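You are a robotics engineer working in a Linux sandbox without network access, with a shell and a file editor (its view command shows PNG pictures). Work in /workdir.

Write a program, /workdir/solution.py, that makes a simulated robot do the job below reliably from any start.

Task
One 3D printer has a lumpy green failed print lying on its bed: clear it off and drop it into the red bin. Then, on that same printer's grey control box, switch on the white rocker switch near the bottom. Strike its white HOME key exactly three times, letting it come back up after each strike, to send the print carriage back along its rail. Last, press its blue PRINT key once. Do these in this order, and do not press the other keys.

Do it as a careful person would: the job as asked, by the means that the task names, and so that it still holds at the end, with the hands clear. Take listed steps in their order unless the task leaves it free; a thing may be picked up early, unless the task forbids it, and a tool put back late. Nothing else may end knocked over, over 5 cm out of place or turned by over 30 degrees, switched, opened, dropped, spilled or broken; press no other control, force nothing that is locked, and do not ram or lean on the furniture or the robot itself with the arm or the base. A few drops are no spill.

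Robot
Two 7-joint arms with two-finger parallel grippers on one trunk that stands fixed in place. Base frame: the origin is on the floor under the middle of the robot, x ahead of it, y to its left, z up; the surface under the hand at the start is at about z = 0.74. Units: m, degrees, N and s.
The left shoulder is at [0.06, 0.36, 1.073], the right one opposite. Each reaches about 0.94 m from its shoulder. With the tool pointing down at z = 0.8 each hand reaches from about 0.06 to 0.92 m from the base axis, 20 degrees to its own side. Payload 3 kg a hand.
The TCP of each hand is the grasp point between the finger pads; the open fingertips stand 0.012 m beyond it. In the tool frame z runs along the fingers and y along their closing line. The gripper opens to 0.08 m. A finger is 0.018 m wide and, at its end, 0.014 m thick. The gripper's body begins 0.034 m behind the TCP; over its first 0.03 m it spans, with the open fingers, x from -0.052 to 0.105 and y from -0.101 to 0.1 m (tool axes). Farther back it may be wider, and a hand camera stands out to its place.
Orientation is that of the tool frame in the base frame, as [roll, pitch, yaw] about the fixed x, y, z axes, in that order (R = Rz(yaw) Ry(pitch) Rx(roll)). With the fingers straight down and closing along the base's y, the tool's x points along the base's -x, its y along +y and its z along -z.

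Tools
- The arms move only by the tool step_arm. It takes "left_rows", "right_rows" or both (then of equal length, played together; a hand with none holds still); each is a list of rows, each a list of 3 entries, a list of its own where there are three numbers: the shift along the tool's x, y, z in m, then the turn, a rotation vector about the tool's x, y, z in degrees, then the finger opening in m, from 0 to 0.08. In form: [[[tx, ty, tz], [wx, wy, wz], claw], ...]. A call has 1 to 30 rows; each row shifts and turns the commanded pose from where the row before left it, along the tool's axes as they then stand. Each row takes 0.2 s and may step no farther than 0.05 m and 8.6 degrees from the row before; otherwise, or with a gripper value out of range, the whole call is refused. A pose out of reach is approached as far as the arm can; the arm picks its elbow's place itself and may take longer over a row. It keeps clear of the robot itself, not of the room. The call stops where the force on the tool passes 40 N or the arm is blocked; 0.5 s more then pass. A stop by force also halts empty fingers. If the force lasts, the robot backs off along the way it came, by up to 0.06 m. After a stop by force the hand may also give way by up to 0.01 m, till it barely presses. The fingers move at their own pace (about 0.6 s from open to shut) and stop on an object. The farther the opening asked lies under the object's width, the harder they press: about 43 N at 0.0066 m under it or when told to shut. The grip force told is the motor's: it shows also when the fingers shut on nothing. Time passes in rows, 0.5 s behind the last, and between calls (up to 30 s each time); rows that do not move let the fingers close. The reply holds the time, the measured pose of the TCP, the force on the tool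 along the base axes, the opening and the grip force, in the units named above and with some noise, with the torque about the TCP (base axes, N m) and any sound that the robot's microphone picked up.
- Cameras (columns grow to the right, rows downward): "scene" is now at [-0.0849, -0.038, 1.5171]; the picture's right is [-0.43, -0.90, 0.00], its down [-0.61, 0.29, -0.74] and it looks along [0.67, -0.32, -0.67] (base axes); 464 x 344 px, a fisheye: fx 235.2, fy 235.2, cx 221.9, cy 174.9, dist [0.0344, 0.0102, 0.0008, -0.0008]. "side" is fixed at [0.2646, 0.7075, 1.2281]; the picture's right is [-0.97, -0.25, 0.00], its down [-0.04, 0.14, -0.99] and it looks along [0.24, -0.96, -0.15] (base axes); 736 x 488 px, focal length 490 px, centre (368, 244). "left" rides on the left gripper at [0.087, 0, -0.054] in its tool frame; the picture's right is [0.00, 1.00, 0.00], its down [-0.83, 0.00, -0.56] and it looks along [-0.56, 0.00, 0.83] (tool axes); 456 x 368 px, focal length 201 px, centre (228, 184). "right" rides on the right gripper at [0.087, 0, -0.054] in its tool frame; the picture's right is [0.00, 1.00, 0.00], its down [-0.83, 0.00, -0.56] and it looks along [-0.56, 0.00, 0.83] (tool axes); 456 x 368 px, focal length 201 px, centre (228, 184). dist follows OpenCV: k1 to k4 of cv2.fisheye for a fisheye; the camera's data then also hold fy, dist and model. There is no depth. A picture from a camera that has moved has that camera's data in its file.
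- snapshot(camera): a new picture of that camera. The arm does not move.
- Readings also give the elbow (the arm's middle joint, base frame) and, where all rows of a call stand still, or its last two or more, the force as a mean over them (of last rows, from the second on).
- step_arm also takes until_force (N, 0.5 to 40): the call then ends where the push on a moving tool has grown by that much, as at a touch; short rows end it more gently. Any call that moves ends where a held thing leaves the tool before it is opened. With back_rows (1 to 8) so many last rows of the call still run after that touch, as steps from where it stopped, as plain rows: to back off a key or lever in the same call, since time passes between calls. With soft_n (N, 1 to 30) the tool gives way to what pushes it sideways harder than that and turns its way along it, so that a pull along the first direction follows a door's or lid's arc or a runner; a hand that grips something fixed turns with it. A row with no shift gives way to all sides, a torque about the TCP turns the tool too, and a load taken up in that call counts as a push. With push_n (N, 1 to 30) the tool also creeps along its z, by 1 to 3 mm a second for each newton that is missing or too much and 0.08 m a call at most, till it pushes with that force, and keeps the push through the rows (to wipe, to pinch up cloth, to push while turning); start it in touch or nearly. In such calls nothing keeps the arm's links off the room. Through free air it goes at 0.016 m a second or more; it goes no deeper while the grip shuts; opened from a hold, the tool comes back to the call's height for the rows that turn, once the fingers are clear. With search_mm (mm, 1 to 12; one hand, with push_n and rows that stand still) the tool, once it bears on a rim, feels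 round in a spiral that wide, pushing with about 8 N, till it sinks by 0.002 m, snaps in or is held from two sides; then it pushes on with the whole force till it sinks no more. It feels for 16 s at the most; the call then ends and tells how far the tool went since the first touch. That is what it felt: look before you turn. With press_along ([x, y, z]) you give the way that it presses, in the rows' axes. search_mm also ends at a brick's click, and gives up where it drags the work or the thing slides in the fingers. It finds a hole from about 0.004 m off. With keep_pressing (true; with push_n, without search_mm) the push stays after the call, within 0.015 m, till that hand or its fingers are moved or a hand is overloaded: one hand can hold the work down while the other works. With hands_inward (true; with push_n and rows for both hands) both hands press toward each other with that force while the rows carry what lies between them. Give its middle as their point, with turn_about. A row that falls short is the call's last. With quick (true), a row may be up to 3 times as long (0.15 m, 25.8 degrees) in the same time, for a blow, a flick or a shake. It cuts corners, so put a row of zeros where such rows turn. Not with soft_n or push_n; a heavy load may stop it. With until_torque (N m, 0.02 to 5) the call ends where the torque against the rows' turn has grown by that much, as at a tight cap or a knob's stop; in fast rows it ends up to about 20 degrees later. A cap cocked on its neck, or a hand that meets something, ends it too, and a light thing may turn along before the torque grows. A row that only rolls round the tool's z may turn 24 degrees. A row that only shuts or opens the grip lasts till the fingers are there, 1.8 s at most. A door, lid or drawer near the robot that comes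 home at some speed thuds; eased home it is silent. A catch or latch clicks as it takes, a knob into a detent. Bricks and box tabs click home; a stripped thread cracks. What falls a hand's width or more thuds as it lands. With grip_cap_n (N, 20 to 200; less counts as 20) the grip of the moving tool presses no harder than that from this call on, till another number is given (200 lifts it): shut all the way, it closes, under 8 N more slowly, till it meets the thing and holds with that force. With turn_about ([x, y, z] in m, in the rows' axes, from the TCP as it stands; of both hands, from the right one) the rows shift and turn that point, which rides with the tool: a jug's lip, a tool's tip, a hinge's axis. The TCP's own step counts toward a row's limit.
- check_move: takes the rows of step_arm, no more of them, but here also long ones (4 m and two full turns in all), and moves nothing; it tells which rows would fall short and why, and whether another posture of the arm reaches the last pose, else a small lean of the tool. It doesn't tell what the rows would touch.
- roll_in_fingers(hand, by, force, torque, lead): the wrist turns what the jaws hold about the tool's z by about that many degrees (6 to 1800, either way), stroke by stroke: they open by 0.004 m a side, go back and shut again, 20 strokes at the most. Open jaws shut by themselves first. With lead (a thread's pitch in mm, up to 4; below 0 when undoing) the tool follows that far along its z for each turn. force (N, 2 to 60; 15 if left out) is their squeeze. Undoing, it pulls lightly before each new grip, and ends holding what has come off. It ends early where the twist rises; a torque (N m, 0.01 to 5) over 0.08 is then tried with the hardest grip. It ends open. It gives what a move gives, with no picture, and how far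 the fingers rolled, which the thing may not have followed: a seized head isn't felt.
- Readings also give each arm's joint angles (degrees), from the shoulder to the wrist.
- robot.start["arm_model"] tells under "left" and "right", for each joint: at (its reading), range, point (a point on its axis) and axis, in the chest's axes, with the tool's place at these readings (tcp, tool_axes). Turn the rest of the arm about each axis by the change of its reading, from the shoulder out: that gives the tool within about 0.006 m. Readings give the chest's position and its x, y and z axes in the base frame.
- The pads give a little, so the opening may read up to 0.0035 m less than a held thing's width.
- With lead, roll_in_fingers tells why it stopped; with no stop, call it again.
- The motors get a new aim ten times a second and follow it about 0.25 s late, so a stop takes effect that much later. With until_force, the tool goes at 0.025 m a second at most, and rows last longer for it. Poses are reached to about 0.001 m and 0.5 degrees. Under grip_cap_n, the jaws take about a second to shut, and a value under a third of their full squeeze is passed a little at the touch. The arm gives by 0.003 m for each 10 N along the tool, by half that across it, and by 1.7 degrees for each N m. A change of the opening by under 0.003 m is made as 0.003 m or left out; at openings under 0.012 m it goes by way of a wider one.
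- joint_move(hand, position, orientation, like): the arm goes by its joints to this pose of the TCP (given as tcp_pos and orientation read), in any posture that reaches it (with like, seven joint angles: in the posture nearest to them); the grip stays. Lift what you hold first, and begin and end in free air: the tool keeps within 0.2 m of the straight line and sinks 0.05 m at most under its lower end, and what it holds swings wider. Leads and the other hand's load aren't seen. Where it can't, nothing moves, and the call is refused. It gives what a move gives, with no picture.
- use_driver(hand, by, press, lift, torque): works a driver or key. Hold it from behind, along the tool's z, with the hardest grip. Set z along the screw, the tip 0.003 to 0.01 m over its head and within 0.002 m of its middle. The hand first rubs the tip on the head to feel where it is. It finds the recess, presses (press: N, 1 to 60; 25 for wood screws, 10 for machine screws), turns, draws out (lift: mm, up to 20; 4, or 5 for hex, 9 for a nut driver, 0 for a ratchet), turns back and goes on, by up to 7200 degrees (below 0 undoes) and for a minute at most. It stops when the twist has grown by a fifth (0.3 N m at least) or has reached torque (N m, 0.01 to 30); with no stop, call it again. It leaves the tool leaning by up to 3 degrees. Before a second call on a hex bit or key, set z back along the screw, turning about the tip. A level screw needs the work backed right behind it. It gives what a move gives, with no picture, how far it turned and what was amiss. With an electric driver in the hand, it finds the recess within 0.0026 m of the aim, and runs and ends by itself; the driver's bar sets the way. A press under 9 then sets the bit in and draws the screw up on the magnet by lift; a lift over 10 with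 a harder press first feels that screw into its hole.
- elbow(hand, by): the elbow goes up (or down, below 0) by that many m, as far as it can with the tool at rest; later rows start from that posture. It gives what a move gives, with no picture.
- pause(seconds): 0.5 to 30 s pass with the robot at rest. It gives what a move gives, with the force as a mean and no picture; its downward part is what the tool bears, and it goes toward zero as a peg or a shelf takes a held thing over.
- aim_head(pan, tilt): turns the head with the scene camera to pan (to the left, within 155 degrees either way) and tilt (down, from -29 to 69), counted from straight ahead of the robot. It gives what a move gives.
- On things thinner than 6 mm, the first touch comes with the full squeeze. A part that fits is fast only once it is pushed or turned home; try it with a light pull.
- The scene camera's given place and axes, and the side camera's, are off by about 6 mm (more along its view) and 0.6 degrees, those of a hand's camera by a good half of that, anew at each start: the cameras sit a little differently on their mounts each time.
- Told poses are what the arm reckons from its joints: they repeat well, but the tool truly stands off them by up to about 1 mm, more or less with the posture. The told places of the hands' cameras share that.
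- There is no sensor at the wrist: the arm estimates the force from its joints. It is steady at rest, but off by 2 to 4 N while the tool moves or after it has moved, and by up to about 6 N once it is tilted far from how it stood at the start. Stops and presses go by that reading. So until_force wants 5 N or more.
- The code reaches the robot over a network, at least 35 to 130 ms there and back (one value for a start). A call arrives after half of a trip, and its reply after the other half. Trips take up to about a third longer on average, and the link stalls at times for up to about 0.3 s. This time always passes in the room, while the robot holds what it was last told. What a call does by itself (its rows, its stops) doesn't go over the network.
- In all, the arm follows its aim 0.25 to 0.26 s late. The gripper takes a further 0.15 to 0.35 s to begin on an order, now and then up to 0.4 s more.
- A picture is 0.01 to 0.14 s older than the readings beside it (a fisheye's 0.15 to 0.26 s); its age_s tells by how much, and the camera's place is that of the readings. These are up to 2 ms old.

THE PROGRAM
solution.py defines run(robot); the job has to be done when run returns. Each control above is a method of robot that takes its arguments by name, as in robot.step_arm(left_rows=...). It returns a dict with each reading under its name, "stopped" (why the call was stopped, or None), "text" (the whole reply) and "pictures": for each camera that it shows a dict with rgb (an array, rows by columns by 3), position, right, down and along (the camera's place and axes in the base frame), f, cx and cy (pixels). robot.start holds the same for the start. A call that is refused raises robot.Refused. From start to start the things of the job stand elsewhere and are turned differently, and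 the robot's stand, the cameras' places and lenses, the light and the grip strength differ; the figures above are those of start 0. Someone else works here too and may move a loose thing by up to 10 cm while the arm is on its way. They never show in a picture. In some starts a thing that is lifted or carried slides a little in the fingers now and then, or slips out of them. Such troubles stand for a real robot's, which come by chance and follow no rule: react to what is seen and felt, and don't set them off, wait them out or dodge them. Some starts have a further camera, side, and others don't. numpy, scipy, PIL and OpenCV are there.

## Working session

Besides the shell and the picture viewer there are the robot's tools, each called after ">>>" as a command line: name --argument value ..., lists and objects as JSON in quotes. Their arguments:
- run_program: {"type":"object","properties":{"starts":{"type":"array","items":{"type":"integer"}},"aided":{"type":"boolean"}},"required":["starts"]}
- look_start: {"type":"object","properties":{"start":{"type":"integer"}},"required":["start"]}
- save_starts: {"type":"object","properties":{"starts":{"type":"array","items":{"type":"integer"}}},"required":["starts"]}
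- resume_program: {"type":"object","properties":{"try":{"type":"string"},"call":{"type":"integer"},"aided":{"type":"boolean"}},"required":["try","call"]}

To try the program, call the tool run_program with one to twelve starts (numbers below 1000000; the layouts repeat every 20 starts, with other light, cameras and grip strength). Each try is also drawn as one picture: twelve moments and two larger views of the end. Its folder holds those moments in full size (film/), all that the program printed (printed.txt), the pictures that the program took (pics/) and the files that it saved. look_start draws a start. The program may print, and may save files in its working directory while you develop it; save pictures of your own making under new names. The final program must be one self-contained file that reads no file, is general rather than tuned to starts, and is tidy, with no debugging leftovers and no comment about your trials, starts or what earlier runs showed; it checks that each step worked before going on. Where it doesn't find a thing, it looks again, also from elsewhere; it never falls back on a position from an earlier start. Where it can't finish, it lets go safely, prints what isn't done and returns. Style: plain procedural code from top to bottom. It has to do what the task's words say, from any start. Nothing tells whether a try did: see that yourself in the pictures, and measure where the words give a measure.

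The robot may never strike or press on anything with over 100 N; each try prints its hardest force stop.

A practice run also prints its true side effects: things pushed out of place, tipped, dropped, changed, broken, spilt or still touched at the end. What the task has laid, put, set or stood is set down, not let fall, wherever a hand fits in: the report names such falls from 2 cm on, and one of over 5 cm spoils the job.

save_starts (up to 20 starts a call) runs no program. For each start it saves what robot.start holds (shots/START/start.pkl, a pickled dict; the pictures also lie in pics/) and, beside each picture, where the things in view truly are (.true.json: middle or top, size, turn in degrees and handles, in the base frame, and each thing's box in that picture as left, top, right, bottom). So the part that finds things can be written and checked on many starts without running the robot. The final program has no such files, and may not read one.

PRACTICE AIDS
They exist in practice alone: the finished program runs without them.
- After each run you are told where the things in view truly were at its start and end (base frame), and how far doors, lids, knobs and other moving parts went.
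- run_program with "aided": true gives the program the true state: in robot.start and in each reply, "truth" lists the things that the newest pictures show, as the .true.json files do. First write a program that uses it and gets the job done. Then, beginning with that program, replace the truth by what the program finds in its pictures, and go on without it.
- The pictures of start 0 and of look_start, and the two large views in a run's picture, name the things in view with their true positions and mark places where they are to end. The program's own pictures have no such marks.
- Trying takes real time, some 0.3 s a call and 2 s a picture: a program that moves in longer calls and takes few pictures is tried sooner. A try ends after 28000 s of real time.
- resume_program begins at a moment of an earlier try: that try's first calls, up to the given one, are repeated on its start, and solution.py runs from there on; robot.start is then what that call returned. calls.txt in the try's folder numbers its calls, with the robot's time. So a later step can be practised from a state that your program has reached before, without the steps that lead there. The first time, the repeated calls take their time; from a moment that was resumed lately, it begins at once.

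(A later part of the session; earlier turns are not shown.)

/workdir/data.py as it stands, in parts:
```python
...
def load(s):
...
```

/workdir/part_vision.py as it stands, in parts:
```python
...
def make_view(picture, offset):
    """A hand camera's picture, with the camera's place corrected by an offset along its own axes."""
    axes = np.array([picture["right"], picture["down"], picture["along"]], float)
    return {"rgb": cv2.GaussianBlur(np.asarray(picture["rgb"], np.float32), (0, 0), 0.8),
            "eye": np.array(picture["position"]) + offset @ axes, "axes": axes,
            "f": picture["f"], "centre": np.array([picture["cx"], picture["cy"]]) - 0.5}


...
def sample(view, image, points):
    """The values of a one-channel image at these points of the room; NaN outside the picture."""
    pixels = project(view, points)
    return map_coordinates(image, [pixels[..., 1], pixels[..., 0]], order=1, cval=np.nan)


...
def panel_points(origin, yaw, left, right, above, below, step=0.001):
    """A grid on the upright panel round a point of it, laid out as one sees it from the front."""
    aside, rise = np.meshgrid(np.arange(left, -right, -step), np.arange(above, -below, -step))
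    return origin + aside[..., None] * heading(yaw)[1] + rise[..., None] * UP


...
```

>>> run_program --starts '[1002,2104,3210,4312,5414,6515,7616,8717,9818,10919,11003,12101]'

```text
start 1002: the program ran to its end; ended at 141 s after 96 calls; force stops 0; side effects: none; picture: runs/024_start1002/film.png
truly, at the start (base frame, m): failed print middle [0.639, -0.165, 0.848], turned -45.0 degrees; failed bin middle [0.527, -0.046, 0.77], turned -45.0 degrees; near printer power switch middle [0.737, 0.087, 0.875], turned to -7.0 degrees (shut -7.0, open 7.0); near printer home button middle [0.738, 0.083, 1.1], slid to -0.0 (shut 0.0, open 0.003); near printer print button middle [0.738, 0.083, 1.15], slid to -0.0 (shut 0.0, open 0.003); printed knob middle [0.838, 0.086, 1.224], turned -70.0 degrees; near printer guide tube middle [0.849, -0.332, 1.101]; near printer load button middle [0.738, 0.083, 1.05], slid to -0.0 (shut 0.0, open 0.003)
truly, at the end (base frame, m): failed print middle [0.519, 0.024, 0.755], turned -96.0 degrees; failed bin middle [0.527, -0.046, 0.77], turned -45.0 degrees; near printer power switch middle [0.737, 0.087, 0.875], turned to 7.0 degrees (shut -7.0, open 7.0); near printer home button middle [0.738, 0.083, 1.1], slid to -0.0 (shut 0.0, open 0.003); near printer print button middle [0.738, 0.083, 1.15], slid to -0.0 (shut 0.0, open 0.003); near printer load button middle [0.738, 0.083, 1.05], slid to -0.0 (shut 0.0, open 0.003); near printer heat button middle [0.738, 0.083, 1.0], slid to -0.0 (shut 0.0, open 0.003); printed knob middle [0.838, 0.086, 1.224], turned -70.0 degrees; near printer print head middle [0.791, -0.08, 0.933], slid to -0.0001 (shut 0.0, open 0.3); failed print middle [0.472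, -0.032, 0.755], turned -38.0 degrees; build sheet middle [0.688, -0.221, 0.835], turned -91.0 degrees; near printer guide tube middle [0.839, -0.228, 1.102]; failed print middle [0.433, -0.069, 0.755], turned -48.0 degrees; near printer bed middle [0.696, -0.221, 0.825], slid to 0.001 (shut -0.01, open 0.2); failed print middle [0.471, -0.106, 0.755], turned -42.0 degrees
truly, parts that move: near printer power switch turns from -7 (shut) to 7 (open) degrees: -7 at the start, -7 to 7 on the way, 7 at the end; near printer home button slides from 0 (shut) to 3 (open) mm: -0 at the start, -0 to -0 on the way, -0 at the end; near printer print button slides from 0 (shut) to 3 (open) mm: -0 at the start, -0 to -0 on the way, -0 at the end; near printer load button slides from 0 (shut) to 3 (open) mm: -0 at the start, -0 to -0 on the way, -0 at the end; near printer bed slides from -10 (shut) to 200 (open) mm: -0 at the start, -0 to 189.8 on the way, 1 at the end; near printer gantry slides from 0 (shut) to 200 (open) mm: -0 at the start, -16.8 to -0 on the way, -0.2 at the end; near printer print head slides from 0 (shut) to 300 (open) mm: 200 at the start, -29.2 to 200 on the way, -0.1 at the end; near printer heat button slides from 0 (shut) to 3 (open) mm: -0 at the start, -0 to -0 on the way, -0 at the end
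Done: put the green print into the red bin
Done: switch the printer on
Done: strike HOME three times
Done: press PRINT

start 2104: the program ran to its end; ended at 141 s after 96 calls; force stops 0; side effects: none; picture: runs/024_start2104/film.png
truly, at the start (base frame, m): failed print middle [0.569, -0.165, 0.848], turned -45.0 degrees; failed bin middle [0.406, -0.107, 0.77], turned -8.0 degrees; near printer power switch middle [0.666, 0.087, 0.875], turned to -7.0 degrees (shut -7.0, open 7.0); near printer home button middle [0.668, 0.083, 1.1], slid to -0.0 (shut 0.0, open 0.003); near printer print button middle [0.668, 0.083, 1.15], slid to -0.0 (shut 0.0, open 0.003); printed knob middle [0.738, 0.087, 1.224], turned -71.0 degrees; near printer load button middle [0.668, 0.083, 1.05], slid to -0.0 (shut 0.0, open 0.003)
truly, at the end (base frame, m): failed print middle [0.389, -0.064, 0.755], turned -61.0 degrees; failed bin middle [0.406, -0.107, 0.77], turned -8.0 degrees; near printer power switch middle [0.666, 0.087, 0.875], turned to 7.0 degrees (shut -7.0, open 7.0); near printer home button middle [0.668, 0.083, 1.1], slid to -0.0 (shut 0.0, open 0.003); near printer print button middle [0.668, 0.083, 1.15], slid to -0.0 (shut 0.0, open 0.003); near printer load button middle [0.668, 0.083, 1.05], slid to -0.0 (shut 0.0, open 0.003); near printer heat button middle [0.668, 0.083, 1.0], slid to -0.0 (shut 0.0, open 0.003); printed knob middle [0.738, 0.087, 1.224], turned -71.0 degrees; near printer guide tube middle [0.769, -0.228, 1.102]; near printer print head middle [0.72, -0.08, 0.933], slid to -0.0001 (shut 0.0, open 0.3); build sheet middle [0.617, -0.221, 0.835], turned -91.0 degrees; near printer gantry middle [0.742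, -0.223, 0.945], slid to -0.0002 (shut 0.0, open 0.2); near printer bed middle [0.625, -0.221, 0.825], slid to 0.001 (shut -0.01, open 0.2); failed print middle [0.395, -0.189, 0.755], turned -5.0 degrees; failed print middle [0.343, -0.181, 0.755], turned -11.0 degrees; failed print middle [0.352, -0.129, 0.755], turned -1.0 degrees
truly, parts that move: near printer power switch turns from -7 (shut) to 7 (open) degrees: -7 at the start, -7 to 7 on the way, 7 at the end; near printer home button slides from 0 (shut) to 3 (open) mm: -0 at the start, -0 to -0 on the way, -0 at the end; near printer print button slides from 0 (shut) to 3 (open) mm: -0 at the start, -0 to -0 on the way, -0 at the end; near printer load button slides from 0 (shut) to 3 (open) mm: -0 at the start, -0 to -0 on the way, -0 at the end; near printer heat button slides from 0 (shut) to 3 (open) mm: -0 at the start, -0 to -0 on the way, -0 at the end; near printer bed slides from -10 (shut) to 200 (open) mm: -0 at the start, -0 to 189.8 on the way, 1 at the end; near printer gantry slides from 0 (shut) to 200 (open) mm: -0 at the start, -11.5 to -0 on the way, -0.2 at the end; near printer print head slides from 0 (shut) to 300 (open) mm: 200 at the start, -29.2 to 200 on the way, -0.1 at the end
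Done: put the green print into the red bin
Done: switch the printer on
Done: strike HOME three times
Done: press PRINT

start 3210: the program ran to its end; ended at 142 s after 96 calls; force stops 0; side effects: none; picture: runs/024_start3210/film.png
truly, at the start (base frame, m): failed print middle [0.604, -0.058, 0.848], turned -45.0 degrees; failed bin middle [0.472, 0.054, 0.77], turned -67.0 degrees; near printer power switch middle [0.701, 0.194, 0.875], turned to -7.0 degrees (shut -7.0, open 7.0); near printer home button middle [0.703, 0.19, 1.1], slid to -0.0 (shut 0.0, open 0.003); near printer print button middle [0.703, 0.19, 1.15], slid to -0.0 (shut 0.0, open 0.003); printed knob middle [0.757, 0.238, 1.224], turned -70.0 degrees; near printer load button middle [0.703, 0.19, 1.05], slid to -0.0 (shut 0.0, open 0.003)
truly, at the end (base frame, m): failed print middle [0.496, 0.115, 0.755], turned -99.0 degrees; failed bin middle [0.472, 0.054, 0.77], turned -67.0 degrees; near printer power switch middle [0.701, 0.194, 0.875], turned to 7.0 degrees (shut -7.0, open 7.0); near printer home button middle [0.703, 0.19, 1.1], slid to -0.0 (shut 0.0, open 0.003); near printer print button middle [0.703, 0.19, 1.15], slid to -0.0 (shut 0.0, open 0.003); near printer load button middle [0.703, 0.19, 1.05], slid to -0.0 (shut 0.0, open 0.003); near printer heat button middle [0.703, 0.19, 1.0], slid to -0.0 (shut 0.0, open 0.003); printed knob middle [0.757, 0.238, 1.224], turned -70.0 degrees; near printer print head middle [0.755, 0.026, 0.933], slid to -0.0001 (shut 0.0, open 0.3); failed print middle [0.426, 0.09, 0.755], turned -60.0 degrees; failed print middle [0.377, 0.071, 0.755], turned -70.0 degrees; near printer guide tube middle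 [0.804, -0.122, 1.102]; failed print middle [0.397, 0.022, 0.755], turned -65.0 degrees; build sheet middle [0.652, -0.115, 0.835], turned -90.0 degrees
truly, parts that move: near printer power switch turns from -7 (shut) to 7 (open) degrees: -7 at the start, -7 to 7 on the way, 7 at the end; near printer home button slides from 0 (shut) to 3 (open) mm: -0 at the start, -0 to -0 on the way, -0 at the end; near printer print button slides from 0 (shut) to 3 (open) mm: -0 at the start, -0 to -0 on the way, -0 at the end; near printer load button slides from 0 (shut) to 3 (open) mm: -0 at the start, -0 to -0 on the way, -0 at the end; near printer bed slides from -10 (shut) to 200 (open) mm: -0 at the start, -0 to 189.8 on the way, 1 at the end; near printer gantry slides from 0 (shut) to 200 (open) mm: -0 at the start, -19.1 to -0 on the way, -0.2 at the end; near printer heat button slides from 0 (shut) to 3 (open) mm: -0 at the start, -0 to -0 on the way, -0 at the end; near printer print head slides from 0 (shut) to 300 (open) mm: 200 at the start, -29.2 to 200 on the way, -0.1 at the end
Done: put the green print into the red bin
Done: switch the printer on
Done: strike HOME three times
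Done: press PRINT

start 4312: the program ran to its end; ended at 169 s after 122 calls; force stops 0; side effects: none; picture: runs/024_start4312/film.png
truly, at the start (base frame, m): failed print middle [0.604, -0.059, 0.848], turned -45.0 degrees; failed bin middle [0.478, 0.048, 0.77], turned -28.0 degrees; near printer power switch middle [0.701, 0.193, 0.875], turned to -7.0 degrees (shut -7.0, open 7.0); near printer home button middle [0.703, 0.189, 1.1], slid to -0.0 (shut 0.0, open 0.003); near printer print button middle [0.703, 0.189, 1.15], slid to -0.0 (shut 0.0, open 0.003); printed knob middle [0.813, 0.233, 1.224], turned -71.0 degrees; near printer load button middle [0.703, 0.189, 1.05], slid to -0.0 (shut 0.0, open 0.003); near printer guide tube middle [0.814, -0.226, 1.101]; near printer heat button middle [0.703, 0.189, 1.0], slid to -0.0 (shut 0.0, open 0.003)
truly, at the end (base frame, m): failed print middle [0.459, 0.115, 0.755], turned -95.0 degrees; failed bin middle [0.478, 0.048, 0.77], turned -28.0 degrees; near printer power switch middle [0.701, 0.193, 0.875], turned to 7.0 degrees (shut -7.0, open 7.0); near printer home button middle [0.703, 0.189, 1.1], slid to -0.0 (shut 0.0, open 0.003); near printer print button middle [0.703, 0.189, 1.15], slid to -0.0 (shut 0.0, open 0.003); near printer load button middle [0.703, 0.189, 1.05], slid to -0.0 (shut 0.0, open 0.003); near printer heat button middle [0.703, 0.189, 1.0], slid to -0.0 (shut 0.0, open 0.003); printed knob middle [0.813, 0.233, 1.224], turned -71.0 degrees; near printer print head middle [0.755, 0.026, 0.933], slid to -0.0001 (shut 0.0, open 0.3); failed print middle [0.42, 0.045, 0.755], turned -21.0 degrees; near printer guide tube middle [0.804, -0.122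, 1.102]; build sheet middle [0.652, -0.115, 0.835], turned -91.0 degrees; failed print middle [0.394, -0.001, 0.755], turned -30.0 degrees
truly, parts that move: near printer power switch turns from -7 (shut) to 7 (open) degrees: -7 at the start, -7 to 7 on the way, 7 at the end; near printer home button slides from 0 (shut) to 3 (open) mm: -0 at the start, -0 to -0 on the way, -0 at the end; near printer print button slides from 0 (shut) to 3 (open) mm: -0 at the start, -0 to -0 on the way, -0 at the end; near printer load button slides from 0 (shut) to 3 (open) mm: -0 at the start, -0 to -0 on the way, -0 at the end; near printer heat button slides from 0 (shut) to 3 (open) mm: -0 at the start, -0 to -0 on the way, -0 at the end; near printer bed slides from -10 (shut) to 200 (open) mm: -0 at the start, -0 to 189.8 on the way, 1 at the end; near printer gantry slides from 0 (shut) to 200 (open) mm: -0 at the start, -19.8 to -0 on the way, -0.2 at the end; near printer print head slides from 0 (shut) to 300 (open) mm: 200 at the start, -29.2 to 200 on the way, -0.1 at the end
The print is not in the bin yet; taking it again.
Done: put the green print into the red bin
Done: switch the printer on
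Done: strike HOME three times
Done: press PRINT

start 5414: the program ran to its end; ended at 140 s after 96 calls; force stops 0; side effects: none; picture: runs/024_start5414/film.png
truly, at the start (base frame, m): failed print middle [0.604, -0.129, 0.848], turned -45.0 degrees; failed bin middle [0.47, 0.006, 0.77], turned -54.0 degrees; near printer power switch middle [0.701, 0.123, 0.875], turned to -7.0 degrees (shut -7.0, open 7.0); near printer home button middle [0.703, 0.119, 1.1], slid to -0.0 (shut 0.0, open 0.003); near printer print button middle [0.703, 0.119, 1.15], slid to -0.0 (shut 0.0, open 0.003); printed knob middle [0.804, 0.154, 1.224], turned -70.0 degrees; near printer load button middle [0.703, 0.119, 1.05], slid to -0.0 (shut 0.0, open 0.003); near printer heat button middle [0.703, 0.119, 1.0], slid to -0.0 (shut 0.0, open 0.003)
truly, at the end (base frame, m): failed print middle [0.49, 0.056, 0.755], turned -121.0 degrees; failed bin middle [0.47, 0.006, 0.77], turned -54.0 degrees; near printer power switch middle [0.701, 0.123, 0.875], turned to 7.0 degrees (shut -7.0, open 7.0); near printer home button middle [0.703, 0.119, 1.1], slid to -0.0 (shut 0.0, open 0.003); near printer print button middle [0.703, 0.119, 1.15], slid to -0.0 (shut 0.0, open 0.003); near printer load button middle [0.703, 0.119, 1.05], slid to -0.0 (shut 0.0, open 0.003); near printer heat button middle [0.703, 0.119, 1.0], slid to -0.0 (shut 0.0, open 0.003); printed knob middle [0.804, 0.154, 1.224], turned -70.0 degrees; near printer print head middle [0.755, -0.045, 0.933], slid to -0.0001 (shut 0.0, open 0.3); near printer guide tube middle [0.804, -0.193, 1.102]; failed print middle [0.416, 0.03, 0.755], turned -47.0 degrees; build sheet middle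 [0.652, -0.186, 0.835], turned -91.0 degrees; near printer bed middle [0.661, -0.186, 0.825], slid to 0.001 (shut -0.01, open 0.2); failed print middle [0.373, -0.001, 0.755], turned -57.0 degrees; near printer gantry middle [0.778, -0.188, 0.945], slid to -0.0002 (shut 0.0, open 0.2); failed print middle [0.404, -0.044, 0.755], turned -51.0 degrees
truly, parts that move: near printer power switch turns from -7 (shut) to 7 (open) degrees: -7 at the start, -7 to 7 on the way, 7 at the end; near printer home button slides from 0 (shut) to 3 (open) mm: -0 at the start, -0 to -0 on the way, -0 at the end; near printer print button slides from 0 (shut) to 3 (open) mm: -0 at the start, -0 to -0 on the way, -0 at the end; near printer load button slides from 0 (shut) to 3 (open) mm: -0 at the start, -0 to -0 on the way, -0 at the end; near printer heat button slides from 0 (shut) to 3 (open) mm: -0 at the start, -0 to -0 on the way, -0 at the end; near printer bed slides from -10 (shut) to 200 (open) mm: -0 at the start, -0 to 189.8 on the way, 1 at the end; near printer gantry slides from 0 (shut) to 200 (open) mm: -0 at the start, -18.8 to -0 on the way, -0.2 at the end; near printer print head slides from 0 (shut) to 300 (open) mm: 200 at the start, -29.2 to 200 on the way, -0.1 at the end
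Done: put the green print into the red bin
Done: switch the printer on
Done: strike HOME three times
Done: press PRINT

start 6515: the program ran to its end; ended at 152 s after 102 calls; force stops 0; side effects: none; picture: runs/024_start6515/film.png
truly, at the start (base frame, m): failed print middle [0.604, -0.129, 0.848], turned -45.0 degrees; failed bin middle [0.446, -0.046, 0.77], turned -38.0 degrees; near printer power switch middle [0.701, 0.123, 0.875], turned to -7.0 degrees (shut -7.0, open 7.0); near printer home button middle [0.703, 0.119, 1.1], slid to -0.0 (shut 0.0, open 0.003); near printer print button middle [0.703, 0.119, 1.15], slid to -0.0 (shut 0.0, open 0.003); printed knob middle [0.804, 0.154, 1.224], turned -70.0 degrees; near printer load button middle [0.703, 0.119, 1.05], slid to -0.0 (shut 0.0, open 0.003); near printer guide tube middle [0.814, -0.297, 1.101]; near printer heat button middle [0.703, 0.119, 1.0], slid to -0.0 (shut 0.0, open 0.003)
truly, at the end (base frame, m): failed print middle [0.435, -0.025, 0.755], turned -42.0 degrees; failed bin middle [0.446, -0.046, 0.77], turned -38.0 degrees; near printer power switch middle [0.701, 0.123, 0.875], turned to 7.0 degrees (shut -7.0, open 7.0); near printer home button middle [0.703, 0.119, 1.1], slid to -0.0 (shut 0.0, open 0.003); near printer print button middle [0.703, 0.119, 1.15], slid to -0.0 (shut 0.0, open 0.003); near printer load button middle [0.703, 0.119, 1.05], slid to -0.0 (shut 0.0, open 0.003); near printer heat button middle [0.703, 0.119, 1.0], slid to -0.0 (shut 0.0, open 0.003); printed knob middle [0.804, 0.154, 1.224], turned -70.0 degrees; near printer print head middle [0.755, -0.045, 0.933], slid to -0.0001 (shut 0.0, open 0.3); near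 printer guide tube middle [0.804, -0.193, 1.102]; build sheet middle [0.652, -0.186, 0.835], turned -90.0 degrees; near printer bed middle [0.661, -0.186, 0.825], slid to 0.001 (shut -0.01, open 0.2); near printer gantry middle [0.778, -0.188, 0.945], slid to -0.0002 (shut 0.0, open 0.2); failed print middle [0.389, -0.037, 0.755], turned -31.0 degrees; failed print middle [0.396, -0.111, 0.755], turned -36.0 degrees
truly, parts that move: near printer power switch turns from -7 (shut) to 7 (open) degrees: -7 at the start, -7 to 7 on the way, 7 at the end; near printer home button slides from 0 (shut) to 3 (open) mm: -0 at the start, -0 to -0 on the way, -0 at the end; near printer print button slides from 0 (shut) to 3 (open) mm: -0 at the start, -0 to -0 on the way, -0 at the end; near printer load button slides from 0 (shut) to 3 (open) mm: -0 at the start, -0 to -0 on the way, -0 at the end; near printer heat button slides from 0 (shut) to 3 (open) mm: -0 at the start, -0 to -0 on the way, -0 at the end; near printer bed slides from -10 (shut) to 200 (open) mm: -0 at the start, -0 to 189.8 on the way, 1 at the end; near printer gantry slides from 0 (shut) to 200 (open) mm: -0 at the start, -3.9 to -0 on the way, -0.2 at the end; near printer print head slides from 0 (shut) to 300 (open) mm: 200 at the start, -29.2 to 200 on the way, -0.1 at the end
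Done: put the green print into the red bin
Done: switch the printer on
Done: strike HOME three times
Done: press PRINT

start 7616: the program ran to its end; ended at 155 s after 104 calls; force stops 0; side effects: none; picture: runs/024_start7616/film.png
truly, at the start (base frame, m): failed print middle [0.569, -0.165, 0.848], turned -45.0 degrees; failed bin middle [0.457, -0.046, 0.77], turned -45.0 degrees; near printer power switch middle [0.666, 0.087, 0.875], turned to -7.0 degrees (shut -7.0, open 7.0); near printer home button middle [0.668, 0.083, 1.1], slid to -0.0 (shut 0.0, open 0.003); near printer print button middle [0.668, 0.083, 1.15], slid to -0.0 (shut 0.0, open 0.003); printed knob middle [0.772, 0.121, 1.224], turned -71.0 degrees; near printer load button middle [0.668, 0.083, 1.05], slid to -0.0 (shut 0.0, open 0.003); near printer heat button middle [0.668, 0.083, 1.0], slid to -0.0 (shut 0.0, open 0.003); near printer guide tube middle [0.778, -0.332, 1.101]
truly, at the end (base frame, m): failed print middle [0.452, 0.025, 0.755], turned -89.0 degrees; failed bin middle [0.457, -0.046, 0.77], turned -45.0 degrees; near printer power switch middle [0.666, 0.087, 0.875], turned to 7.0 degrees (shut -7.0, open 7.0); near printer home button middle [0.668, 0.083, 1.1], slid to -0.0 (shut 0.0, open 0.003); near printer print button middle [0.668, 0.083, 1.15], slid to -0.0 (shut 0.0, open 0.003); near printer load button middle [0.668, 0.083, 1.05], slid to -0.0 (shut 0.0, open 0.003); near printer heat button middle [0.668, 0.083, 1.0], slid to -0.0 (shut 0.0, open 0.003); printed knob middle [0.772, 0.121, 1.224], turned -71.0 degrees; near printer guide tube middle [0.769, -0.228, 1.102]; near printer print head middle [0.72, -0.08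, 0.933], slid to -0.0001 (shut 0.0, open 0.3); build sheet middle [0.617, -0.221, 0.835], turned -91.0 degrees; near printer gantry middle [0.742, -0.223, 0.945], slid to -0.0002 (shut 0.0, open 0.2); near printer bed middle [0.625, -0.221, 0.825], slid to 0.001 (shut -0.01, open 0.2); failed print middle [0.401, -0.032, 0.755], turned -38.0 degrees; failed print middle [0.363, -0.069, 0.755], turned -48.0 degrees; failed print middle [0.4, -0.106, 0.755], turned -42.0 degrees
truly, parts that move: near printer power switch turns from -7 (shut) to 7 (open) degrees: -7 at the start, -7 to 7 on the way, 7 at the end; near printer home button slides from 0 (shut) to 3 (open) mm: -0 at the start, -0 to -0 on the way, -0 at the end; near printer print button slides from 0 (shut) to 3 (open) mm: -0 at the start, -0 to -0 on the way, -0 at the end; near printer load button slides from 0 (shut) to 3 (open) mm: -0 at the start, -0 to -0 on the way, -0 at the end; near printer heat button slides from 0 (shut) to 3 (open) mm: -0 at the start, -0 to -0 on the way, -0 at the end; near printer bed slides from -10 (shut) to 200 (open) mm: -0 at the start, -0 to 189.8 on the way, 1 at the end; near printer gantry slides from 0 (shut) to 200 (open) mm: -0 at the start, -19.8 to -0 on the way, -0.2 at the end; near printer print head slides from 0 (shut) to 300 (open) mm: 200 at the start, -27 to 200 on the way, -0.1 at the end
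Done: put the green print into the red bin
Done: switch the printer on
Done: strike HOME three times
Done: press PRINT

start 8717: the program ran to its end; ended at 156 s after 107 calls; force stops 0; side effects: none; picture: runs/024_start8717/film.png
truly, at the start (base frame, m): failed print middle [0.569, -0.165, 0.848], turned -45.0 degrees; failed bin middle [0.42, -0.083, 0.77], turned -12.0 degrees; near printer power switch middle [0.666, 0.087, 0.875], turned to -7.0 degrees (shut -7.0, open 7.0); near printer home button middle [0.668, 0.083, 1.1], slid to -0.0 (shut 0.0, open 0.003); near printer print button middle [0.668, 0.083, 1.15], slid to -0.0 (shut 0.0, open 0.003); printed knob middle [0.78, 0.129, 1.224], turned -71.0 degrees; near printer load button middle [0.668, 0.083, 1.05], slid to -0.0 (shut 0.0, open 0.003); near printer guide tube middle [0.778, -0.332, 1.101]; near printer heat button middle [0.668, 0.083, 1.0], slid to -0.0 (shut 0.0, open 0.003); filament coil middle [0.889, -0.409, 1.126], turned -90.0 degrees; near printer gantry middle [0.742, -0.223, 0.945], slid to -0.0 (shut 0.0, open 0.2); near printer print head middle [0.718, -0.28, 0.933], slid to 0.2 (shut 0.0, open 0.3)
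truly, at the end (base frame, m): failed print middle [0.385, -0.027, 0.755], turned -55.0 degrees; failed bin middle [0.42, -0.083, 0.77], turned -12.0 degrees; near printer power switch middle [0.666, 0.087, 0.875], turned to 7.0 degrees (shut -7.0, open 7.0); near printer home button middle [0.668, 0.083, 1.1], slid to -0.0 (shut 0.0, open 0.003); near printer print button middle [0.668, 0.083, 1.15], slid to -0.0 (shut 0.0, open 0.003); near printer load button middle [0.668, 0.083, 1.05], slid to -0.0 (shut 0.0, open 0.003); near printer heat button middle [0.668, 0.083, 1.0], slid to -0.0 (shut 0.0, open 0.003); printed knob middle [0.78, 0.129, 1.224], turned -71.0 degrees; near printer guide tube middle [0.769, -0.228, 1.102]; near printer print head middle [0.72, -0.08, 0.933], slid to -0.0001 (shut 0.0, open 0.3); build sheet middle [0.617, -0.221, 0.835], turned -91.0 degrees; near printer gantry middle [0.742, -0.223, 0.945], slid to -0.0002 (shut 0.0, open 0.2); near printer bed middle [0.625, -0.221, 0.825], slid to 0.001 (shut -0.01, open 0.2); failed print middle [0.404, -0.164, 0.755], turned -9.0 degrees; failed print middle [0.352, -0.153, 0.755], turned -14.0 degrees; failed print middle [0.365, -0.101, 0.755], turned -5.0 degrees
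truly, parts that move: near printer power switch turns from -7 (shut) to 7 (open) degrees: -7 at the start, -7 to 7 on the way, 7 at the end; near printer home button slides from 0 (shut) to 3 (open) mm: -0 at the start, -0 to -0 on the way, -0 at the end; near printer print button slides from 0 (shut) to 3 (open) mm: -0 at the start, -0 to -0 on the way, -0 at the end; near printer load button slides from 0 (shut) to 3 (open) mm: -0 at the start, -0 to -0 on the way, -0 at the end; near printer heat button slides from 0 (shut) to 3 (open) mm: -0 at the start, -0 to -0 on the way, -0 at the end; near printer gantry slides from 0 (shut) to 200 (open) mm: -0 at the start, -19.1 to -0 on the way, -0.2 at the end; near printer print head slides from 0 (shut) to 300 (open) mm: 200 at the start, -29 to 200 on the way, -0.1 at the end; near printer bed slides from -10 (shut) to 200 (open) mm: -0 at the start, -0 to 189.8 on the way, 1 at the end
Done: put the green print into the red bin
Done: switch the printer on
Done: strike HOME three times
Done: press PRINT

start 9818: the program ran to its end; ended at 144 s after 96 calls; force stops 0; side effects: none; picture: runs/024_start9818/film.png
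truly, at the start (base frame, m): failed print middle [0.569, -0.165, 0.848], turned -45.0 degrees; failed bin middle [0.457, -0.046, 0.77], turned -45.0 degrees; near printer power switch middle [0.666, 0.087, 0.875], turned to -7.0 degrees (shut -7.0, open 7.0); near printer home button middle [0.668, 0.083, 1.1], slid to -0.0 (shut 0.0, open 0.003); near printer print button middle [0.668, 0.083, 1.15], slid to -0.0 (shut 0.0, open 0.003); printed knob middle [0.778, 0.127, 1.224], turned -71.0 degrees; near printer load button middle [0.668, 0.083, 1.05], slid to -0.0 (shut 0.0, open 0.003)
truly, at the end (base frame, m): failed print middle [0.455, 0.017, 0.755], turned -89.0 degrees; failed bin middle [0.457, -0.046, 0.77], turned -45.0 degrees; near printer power switch middle [0.666, 0.087, 0.875], turned to 7.0 degrees (shut -7.0, open 7.0); near printer home button middle [0.668, 0.083, 1.1], slid to -0.0 (shut 0.0, open 0.003); near printer print button middle [0.668, 0.083, 1.15], slid to -0.0 (shut 0.0, open 0.003); near printer load button middle [0.668, 0.083, 1.05], slid to -0.0 (shut 0.0, open 0.003); near printer heat button middle [0.668, 0.083, 1.0], slid to -0.0 (shut 0.0, open 0.003); printed knob middle [0.778, 0.127, 1.224], turned -71.0 degrees; near printer guide tube middle [0.769, -0.228, 1.102]; near printer print head middle [0.72, -0.08, 0.933], slid to -0.0001 (shut 0.0, open 0.3); build sheet middle [0.617, -0.221, 0.835], turned -91.0 degrees; near printer gantry middle [0.742, -0.223, 0.945], slid to -0.0002 (shut 0.0, open 0.2); near printer bed middle [0.625, -0.221, 0.825], slid to 0.001 (shut -0.01, open 0.2); failed print middle [0.401, -0.032, 0.755], turned -38.0 degrees; failed print middle [0.363, -0.069, 0.755], turned -48.0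 degrees; failed print middle [0.4, -0.106, 0.755], turned -42.0 degrees
truly, parts that move: near printer power switch turns from -7 (shut) to 7 (open) degrees: -7 at the start, -7 to 7 on the way, 7 at the end; near printer home button slides from 0 (shut) to 3 (open) mm: -0 at the start, -0 to -0 on the way, -0 at the end; near printer print button slides from 0 (shut) to 3 (open) mm: -0 at the start, -0 to -0 on the way, -0 at the end; near printer load button slides from 0 (shut) to 3 (open) mm: -0 at the start, -0 to -0 on the way, -0 at the end; near printer heat button slides from 0 (shut) to 3 (open) mm: -0 at the start, -0 to -0 on the way, -0 at the end; near printer bed slides from -10 (shut) to 200 (open) mm: -0 at the start, -0 to 189.8 on the way, 1 at the end; near printer gantry slides from 0 (shut) to 200 (open) mm: -0 at the start, -15.7 to -0 on the way, -0.2 at the end; near printer print head slides from 0 (shut) to 300 (open) mm: 200 at the start, -29.2 to 200 on the way, -0.1 at the end
Done: put the green print into the red bin
Done: switch the printer on
Done: strike HOME three times
Done: press PRINT

start 10919: the program ran to its end; ended at 143 s after 96 calls; force stops 0; side effects: none; picture: runs/024_start10919/film.png
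truly, at the start (base frame, m): failed print middle [0.604, -0.129, 0.848], turned -45.0 degrees; failed bin middle [0.529, 0.023, 0.77], turned -51.0 degrees; near printer power switch middle [0.701, 0.123, 0.875], turned to -7.0 degrees (shut -7.0, open 7.0); near printer home button middle [0.703, 0.119, 1.1], slid to -0.0 (shut 0.0, open 0.003); near printer print button middle [0.703, 0.119, 1.15], slid to -0.0 (shut 0.0, open 0.003); printed knob middle [0.797, 0.147, 1.224], turned -70.0 degrees; near printer load button middle [0.703, 0.119, 1.05], slid to -0.0 (shut 0.0, open 0.003); near printer heat button middle [0.703, 0.119, 1.0], slid to -0.0 (shut 0.0, open 0.003)
truly, at the end (base frame, m): failed print middle [0.553, 0.064, 0.755], turned -127.0 degrees; failed bin middle [0.529, 0.023, 0.77], turned -51.0 degrees; near printer power switch middle [0.701, 0.123, 0.875], turned to 7.0 degrees (shut -7.0, open 7.0); near printer home button middle [0.703, 0.119, 1.1], slid to -0.0 (shut 0.0, open 0.003); near printer print button middle [0.703, 0.119, 1.15], slid to -0.0 (shut 0.0, open 0.003); near printer load button middle [0.703, 0.119, 1.05], slid to -0.0 (shut 0.0, open 0.003); near printer heat button middle [0.703, 0.119, 1.0], slid to -0.0 (shut 0.0, open 0.003); printed knob middle [0.797, 0.147, 1.224], turned -70.0 degrees; near printer print head middle [0.755, -0.045, 0.933], slid to -0.0001 (shut 0.0, open 0.3); failed print middle [0.475, 0.044, 0.755], turned -44.0 degrees; near printer guide tube middle [0.804, -0.193, 1.102]; failed print middle [0.432, 0.012, 0.755], turned -54.0 degrees; build sheet middle [0.652, -0.186, 0.835], turned -91.0 degrees; failed print middle [0.465, -0.029, 0.755], turned -49.0 degrees; near printer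 bed middle [0.661, -0.186, 0.825], slid to 0.001 (shut -0.01, open 0.2); near printer gantry middle [0.778, -0.188, 0.945], slid to -0.0002 (shut 0.0, open 0.2)
truly, parts that move: near printer power switch turns from -7 (shut) to 7 (open) degrees: -7 at the start, -7 to 7 on the way, 7 at the end; near printer home button slides from 0 (shut) to 3 (open) mm: -0 at the start, -0 to -0 on the way, -0 at the end; near printer print button slides from 0 (shut) to 3 (open) mm: -0 at the start, -0 to -0 on the way, -0 at the end; near printer load button slides from 0 (shut) to 3 (open) mm: -0 at the start, -0 to -0 on the way, -0 at the end; near printer heat button slides from 0 (shut) to 3 (open) mm: -0 at the start, -0 to -0 on the way, -0 at the end; near printer bed slides from -10 (shut) to 200 (open) mm: -0 at the start, -0 to 147.9 on the way, 1 at the end; near printer gantry slides from 0 (shut) to 200 (open) mm: -0 at the start, -19.8 to -0 on the way, -0.2 at the end; near printer print head slides from 0 (shut) to 300 (open) mm: 200 at the start, -29.2 to 200 on the way, -0.1 at the end
Done: put the green print into the red bin
Done: switch the printer on
Done: strike HOME three times
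Done: press PRINT

start 11003: the program ran to its end; ended at 144 s after 96 calls; force stops 0; side effects: none; picture: runs/024_start11003/film.png
truly, at the start (base frame, m): failed print middle [0.639, -0.094, 0.848], turned -45.0 degrees; failed bin middle [0.528, 0.046, 0.77], turned -56.0 degrees; near printer power switch middle [0.737, 0.158, 0.875], turned to -7.0 degrees (shut -7.0, open 7.0); near printer home button middle [0.738, 0.154, 1.1], slid to -0.0 (shut 0.0, open 0.003); near printer print button middle [0.738, 0.154, 1.15], slid to -0.0 (shut 0.0, open 0.003); printed knob middle [0.852, 0.202, 1.224], turned -71.0 degrees; near printer load button middle [0.738, 0.154, 1.05], slid to -0.0 (shut 0.0, open 0.003)
truly, at the end (base frame, m): failed print middle [0.555, 0.09, 0.755], turned -124.0 degrees; failed bin middle [0.528, 0.046, 0.77], turned -56.0 degrees; near printer power switch middle [0.737, 0.158, 0.875], turned to 7.0 degrees (shut -7.0, open 7.0); near printer home button middle [0.738, 0.154, 1.1], slid to -0.0 (shut 0.0, open 0.003); near printer print button middle [0.738, 0.154, 1.15], slid to -0.0 (shut 0.0, open 0.003); near printer load button middle [0.738, 0.154, 1.05], slid to -0.0 (shut 0.0, open 0.003); near printer heat button middle [0.738, 0.154, 1.0], slid to -0.0 (shut 0.0, open 0.003); printed knob middle [0.852, 0.202, 1.224], turned -71.0 degrees; near printer print head middle [0.791, -0.01, 0.933], slid to -0.0001 (shut 0.0, open 0.3); failed print middle [0.476, 0.072, 0.755], turned -49.0 degrees; failed print middle [0.431, 0.043, 0.755], turned -59.0 degrees; failed print middle [0.461, -0.001, 0.755], turned -53.0 degrees
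truly, parts that move: near printer power switch turns from -7 (shut) to 7 (open) degrees: -7 at the start, -7 to 7 on the way, 7 at the end; near printer home button slides from 0 (shut) to 3 (open) mm: -0 at the start, -0 to -0 on the way, -0 at the end; near printer print button slides from 0 (shut) to 3 (open) mm: -0 at the start, -0 to -0 on the way, -0 at the end; near printer load button slides from 0 (shut) to 3 (open) mm: -0 at the start, -0 to -0 on the way, -0 at the end; near printer bed slides from -10 (shut) to 200 (open) mm: -0 at the start, -0 to 189.8 on the way, 1 at the end; near printer gantry slides from 0 (shut) to 200 (open) mm: -0 at the start, -12.1 to -0 on the way, -0.2 at the end; near printer print head slides from 0 (shut) to 300 (open) mm: 200 at the start, -29.2 to 200 on the way, -0.1 at the end; near printer heat button slides from 0 (shut) to 3 (open) mm: -0 at the start, -0 to -0 on the way, -0 at the end
Done: put the green print into the red bin
Done: switch the printer on
Done: strike HOME three times
Done: press PRINT

start 12101: the program ran to its end; ended at 145 s after 96 calls; force stops 0; side effects: none; picture: runs/024_start12101/film.png
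truly, at the start (base frame, m): failed print middle [0.604, -0.129, 0.848], turned -45.0 degrees; failed bin middle [0.492, -0.011, 0.77], turned -45.0 degrees; near printer power switch middle [0.701, 0.123, 0.875], turned to -7.0 degrees (shut -7.0, open 7.0); near printer home button middle [0.703, 0.119, 1.1], slid to -0.0 (shut 0.0, open 0.003); near printer print button middle [0.703, 0.119, 1.15], slid to -0.0 (shut 0.0, open 0.003); printed knob middle [0.801, 0.15, 1.224], turned -70.0 degrees; near printer load button middle [0.703, 0.119, 1.05], slid to -0.0 (shut 0.0, open 0.003); near printer heat button middle [0.703, 0.119, 1.0], slid to -0.0 (shut 0.0, open 0.003); near printer guide tube middle [0.814, -0.297, 1.101]
truly, at the end (base frame, m): failed print middle [0.491, 0.06, 0.755], turned -90.0 degrees; failed bin middle [0.492, -0.011, 0.77], turned -45.0 degrees; near printer power switch middle [0.701, 0.123, 0.875], turned to 7.0 degrees (shut -7.0, open 7.0); near printer home button middle [0.703, 0.119, 1.1], slid to -0.0 (shut 0.0, open 0.003); near printer print button middle [0.703, 0.119, 1.15], slid to -0.0 (shut 0.0, open 0.003); near printer load button middle [0.703, 0.119, 1.05], slid to -0.0 (shut 0.0, open 0.003); near printer heat button middle [0.703, 0.119, 1.0], slid to -0.0 (shut 0.0, open 0.003); printed knob middle [0.801, 0.15, 1.224], turned -70.0 degrees; near printer print head middle [0.755, -0.045, 0.933], slid to -0.0001 (shut 0.0, open 0.3); near printer guide tube middle [0.804, -0.193, 1.102]; failed print middle [0.437, 0.003, 0.755], turned -38.0 degrees; build sheet middle [0.652, -0.186, 0.835], turned -91.0 degrees; near printer bed middle [0.661, -0.186, 0.825], slid to 0.001 (shut -0.01, open 0.2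); near printer gantry middle [0.778, -0.188, 0.945], slid to -0.0002 (shut 0.0, open 0.2); failed print middle [0.398, -0.033, 0.755], turned -48.0 degrees; failed print middle [0.436, -0.071, 0.755], turned -42.0 degrees
truly, parts that move: near printer power switch turns from -7 (shut) to 7 (open) degrees: -7 at the start, -7 to 7 on the way, 7 at the end; near printer home button slides from 0 (shut) to 3 (open) mm: -0 at the start, -0 to -0 on the way, -0 at the end; near printer print button slides from 0 (shut) to 3 (open) mm: -0 at the start, -0 to -0 on the way, -0 at the end; near printer load button slides from 0 (shut) to 3 (open) mm: -0 at the start, -0 to -0 on the way, -0 at the end; near printer heat button slides from 0 (shut) to 3 (open) mm: -0 at the start, -0 to -0 on the way, -0 at the end; near printer bed slides from -10 (shut) to 200 (open) mm: -0 at the start, -0 to 189.8 on the way, 1 at the end; near printer gantry slides from 0 (shut) to 200 (open) mm: -0 at the start, -4.5 to -0 on the way, -0.2 at the end; near printer print head slides from 0 (shut) to 300 (open) mm: 200 at the start, -29.2 to 200 on the way, -0.1 at the end
Done: put the green print into the red bin
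Done: switch the printer on
Done: strike HOME three times
Done: press PRINT
```

```bash
cd /workdir && cat > chk.py <<'E'
import glob,sys,cv2,numpy as np
ims=[]
for d in sorted(glob.glob('runs/'+sys.argv[1]+'*')):
    r=sorted(glob.glob(d+'/pics/*_right.png'))[-2]; l=sorted(glob.glob(d+'/pics/*_left.png'))[-1]
    a=np.hstack([cv2.resize(cv2.imread(f),(228,184),interpolation=cv2.INTER_AREA) for f in (r,l)])
    cv2.putText(a,d.split('start')[-1],(4,16),0,0.55,(0,255,255),2); ims.append(a)
while len(ims)%3: ims.append(ims[0]*0)
cv2.imwrite('v/a.png',np.vstack([np.hstack(ims[i:i+3]) for i in range(0,len(ims),3)]))
E
python3 chk.py 024; python3 - <<'E'
import json,glob,pickle,numpy as np
j=json.load(open(sorted(glob.glob('/workdir/shots/*/pics/000_scene.true.json')+glob.glob('/workdir/shots/*/*scene.true.json'))[0]))
things=j if isinstance(j,list) else [v for v in j.values() if isinstance(v,list)][0]
b=[t for t in things if 'bin' in t['name']][0]; print(b); print([t for t in things if t['name']=='failed print'][0])
R={1002:(.519,.024,.527,-.046,-45),2104:(.389,-.064,.406,-.107,-8),3210:(.496,.115,.472,.054,-67),4312:(.459,.115,.478,.048,-28),5414:(.49,.056,.47,.006,-54),6515:(.435,-.025,.446,-.046,-38),7616:(.452,.025,.457,-.046,-45),8717:(.385,-.027,.42,-.083,-12),9818:(.455,.017,.457,-.046,-45),10919:(.553,.064,.529,.023,-51),11003:(.555,.09,.528,.046,-56),12101:(.491,.06,.492,-.011,-45)}
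for s,(x,y,bx,by,a) in R.items():
    a=np.radians(a); d=np.array([x-bx,y-by]); u=np.array([d@[np.cos(a),np.sin(a)],d@[-np.sin(a),np.cos(a)]])
    print(s,(np.array(b['size'][:2])/2-np.abs(u)).round(3),end='; ')
E
sed -n 20,48p runs/024_start4312/calls.txt | tr '\n' ';'; ls runs/024_start4312/pics/*right.png | xargs -n1 basename | tr '\n' ' '
```

```text
{'name': 'failed bin', 'centre': [0.439, -0.1, 0.77], 'size': [0.16, 0.22, 0.06], 'yaw': -47.0, 'tilt': 0, 'foot_top_z': [0.74, 0.8], 'box': [139, 204, 212, 263]}
{'name': 'failed print', 'centre': [0.604, -0.2, 0.848], 'size': [0.036, 0.036, 0.025], 'yaw': -45.0, 'tilt': 0, 'foot_top_z': [0.836, 0.861], 'box': [180, 179, 190, 187]}
1002 [0.025 0.066]; 2104 [0.057 0.07 ]; 3210 [0.033 0.064]; 4312 [0.032 0.06 ]; 5414 [0.051 0.064]; 6515 [0.058 0.1  ]; 7616 [0.026 0.063]; 8717 [0.034 0.063]; 9818 [0.034 0.067]; 10919 [0.063 0.066]; 11003 [0.059 0.063]; 12101 [0.029 0.061]; 20 18.6 s step_arm;21 18.6 s snapshot;22 21.8 s step_arm;23 21.8 s snapshot;24 24.4 s step_arm;25 25.6 s step_arm;26 27.4 s step_arm;27 28.4 s pause;28 30.0 s step_arm;29 31.2 s step_arm;30 32.8 s step_arm;31 32.9 s snapshot;32 34.7 s step_arm;33 34.8 s snapshot;34 37.0 s step_arm;35 37.0 s snapshot;36 38.2 s step_arm;37 38.2 s snapshot;38 39.4 s step_arm;39 39.5 s snapshot;40 41.9 s step_arm;41 41.9 s snapshot;42 45.1 s step_arm;43 45.1 s snapshot;44 47.5 s step_arm;45 48.9 s step_arm;46 51.3 s step_arm;47 53.2 s step_arm;48 53.3 s snapshot;000_right.png 003_right.png 006_right.png 008_right.png 010_right.png 013_right.png 015_right.png 017_right.png 019_right.png 021_right.png 024_right.png 026_right.png 036_right.png 038_right.png 041_right.png 043_right.png 045_right.png 047_right.png 050_right.png 056_right.png 064_right.png 066_right.png 
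```

View /workdir/v/a.png

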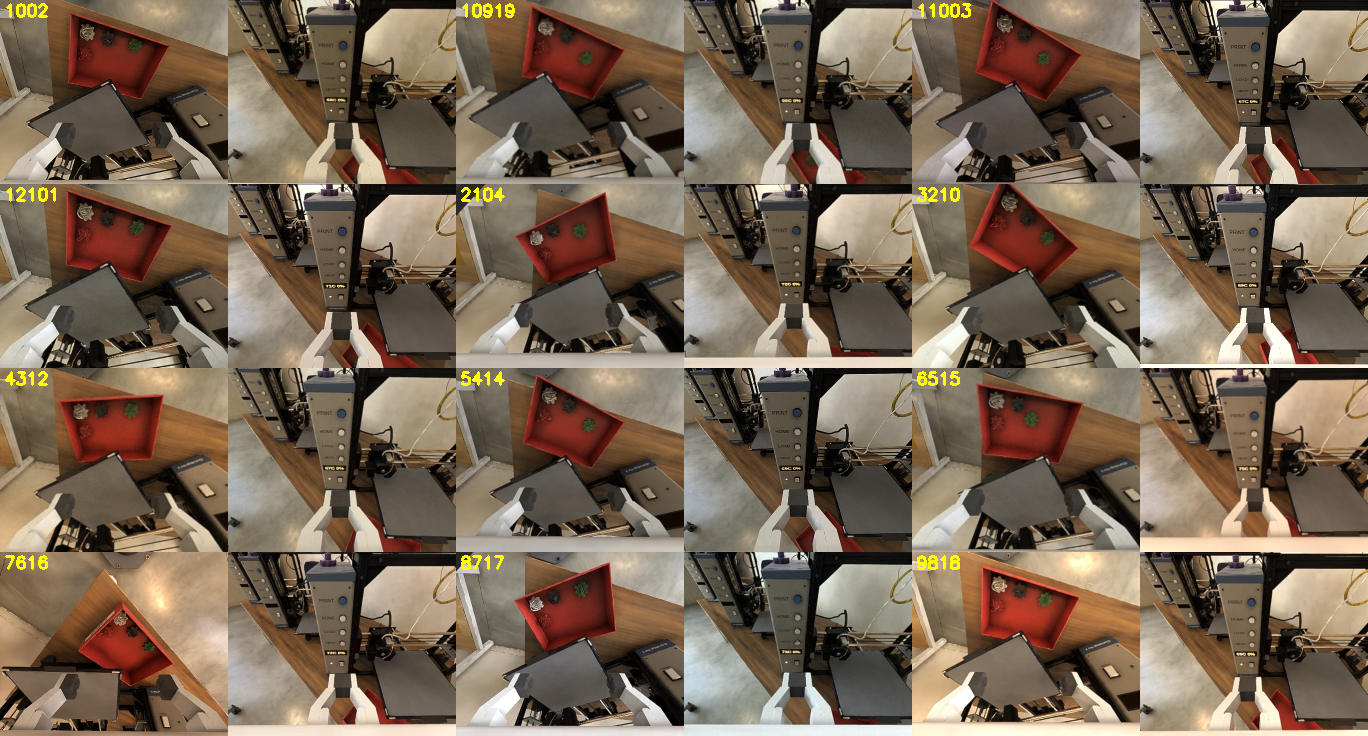

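```bash
cd /workdir && python3 - <<'E'
import glob,cv2,numpy as np,json
exec(open('part_vision.py').read())
ims=[]
d='runs/024_start9818/pics/'
for f in sorted(glob.glob(d+'*_left.png'))[-12:]:
    j=json.load(open(f[:-4]+'.json')); j['rgb']=cv2.imread(f)
    v=make_view(j,np.zeros(3)); v['rgb']=np.float32(j['rgb'])
    P=panel_points(np.array([0.668,0.087,0.875]),-0.6,0.07,0.03,0.11,0.025,0.0009)
    ims.append(np.uint8(np.nan_to_num(np.dstack([sample(v,c,P) for c in cv2.split(v['rgb'])]))))
top=np.hstack(ims)
d='runs/024_start4312/pics/'
b=np.hstack([cv2.imread(d+n+'_right.png') for n in ('026','036','038')])
top=cv2.resize(top,(b.shape[1],top.shape[0]))
cv2.imwrite('v/a.png',np.vstack([top,b]))
E
```

```text
(no output)
```

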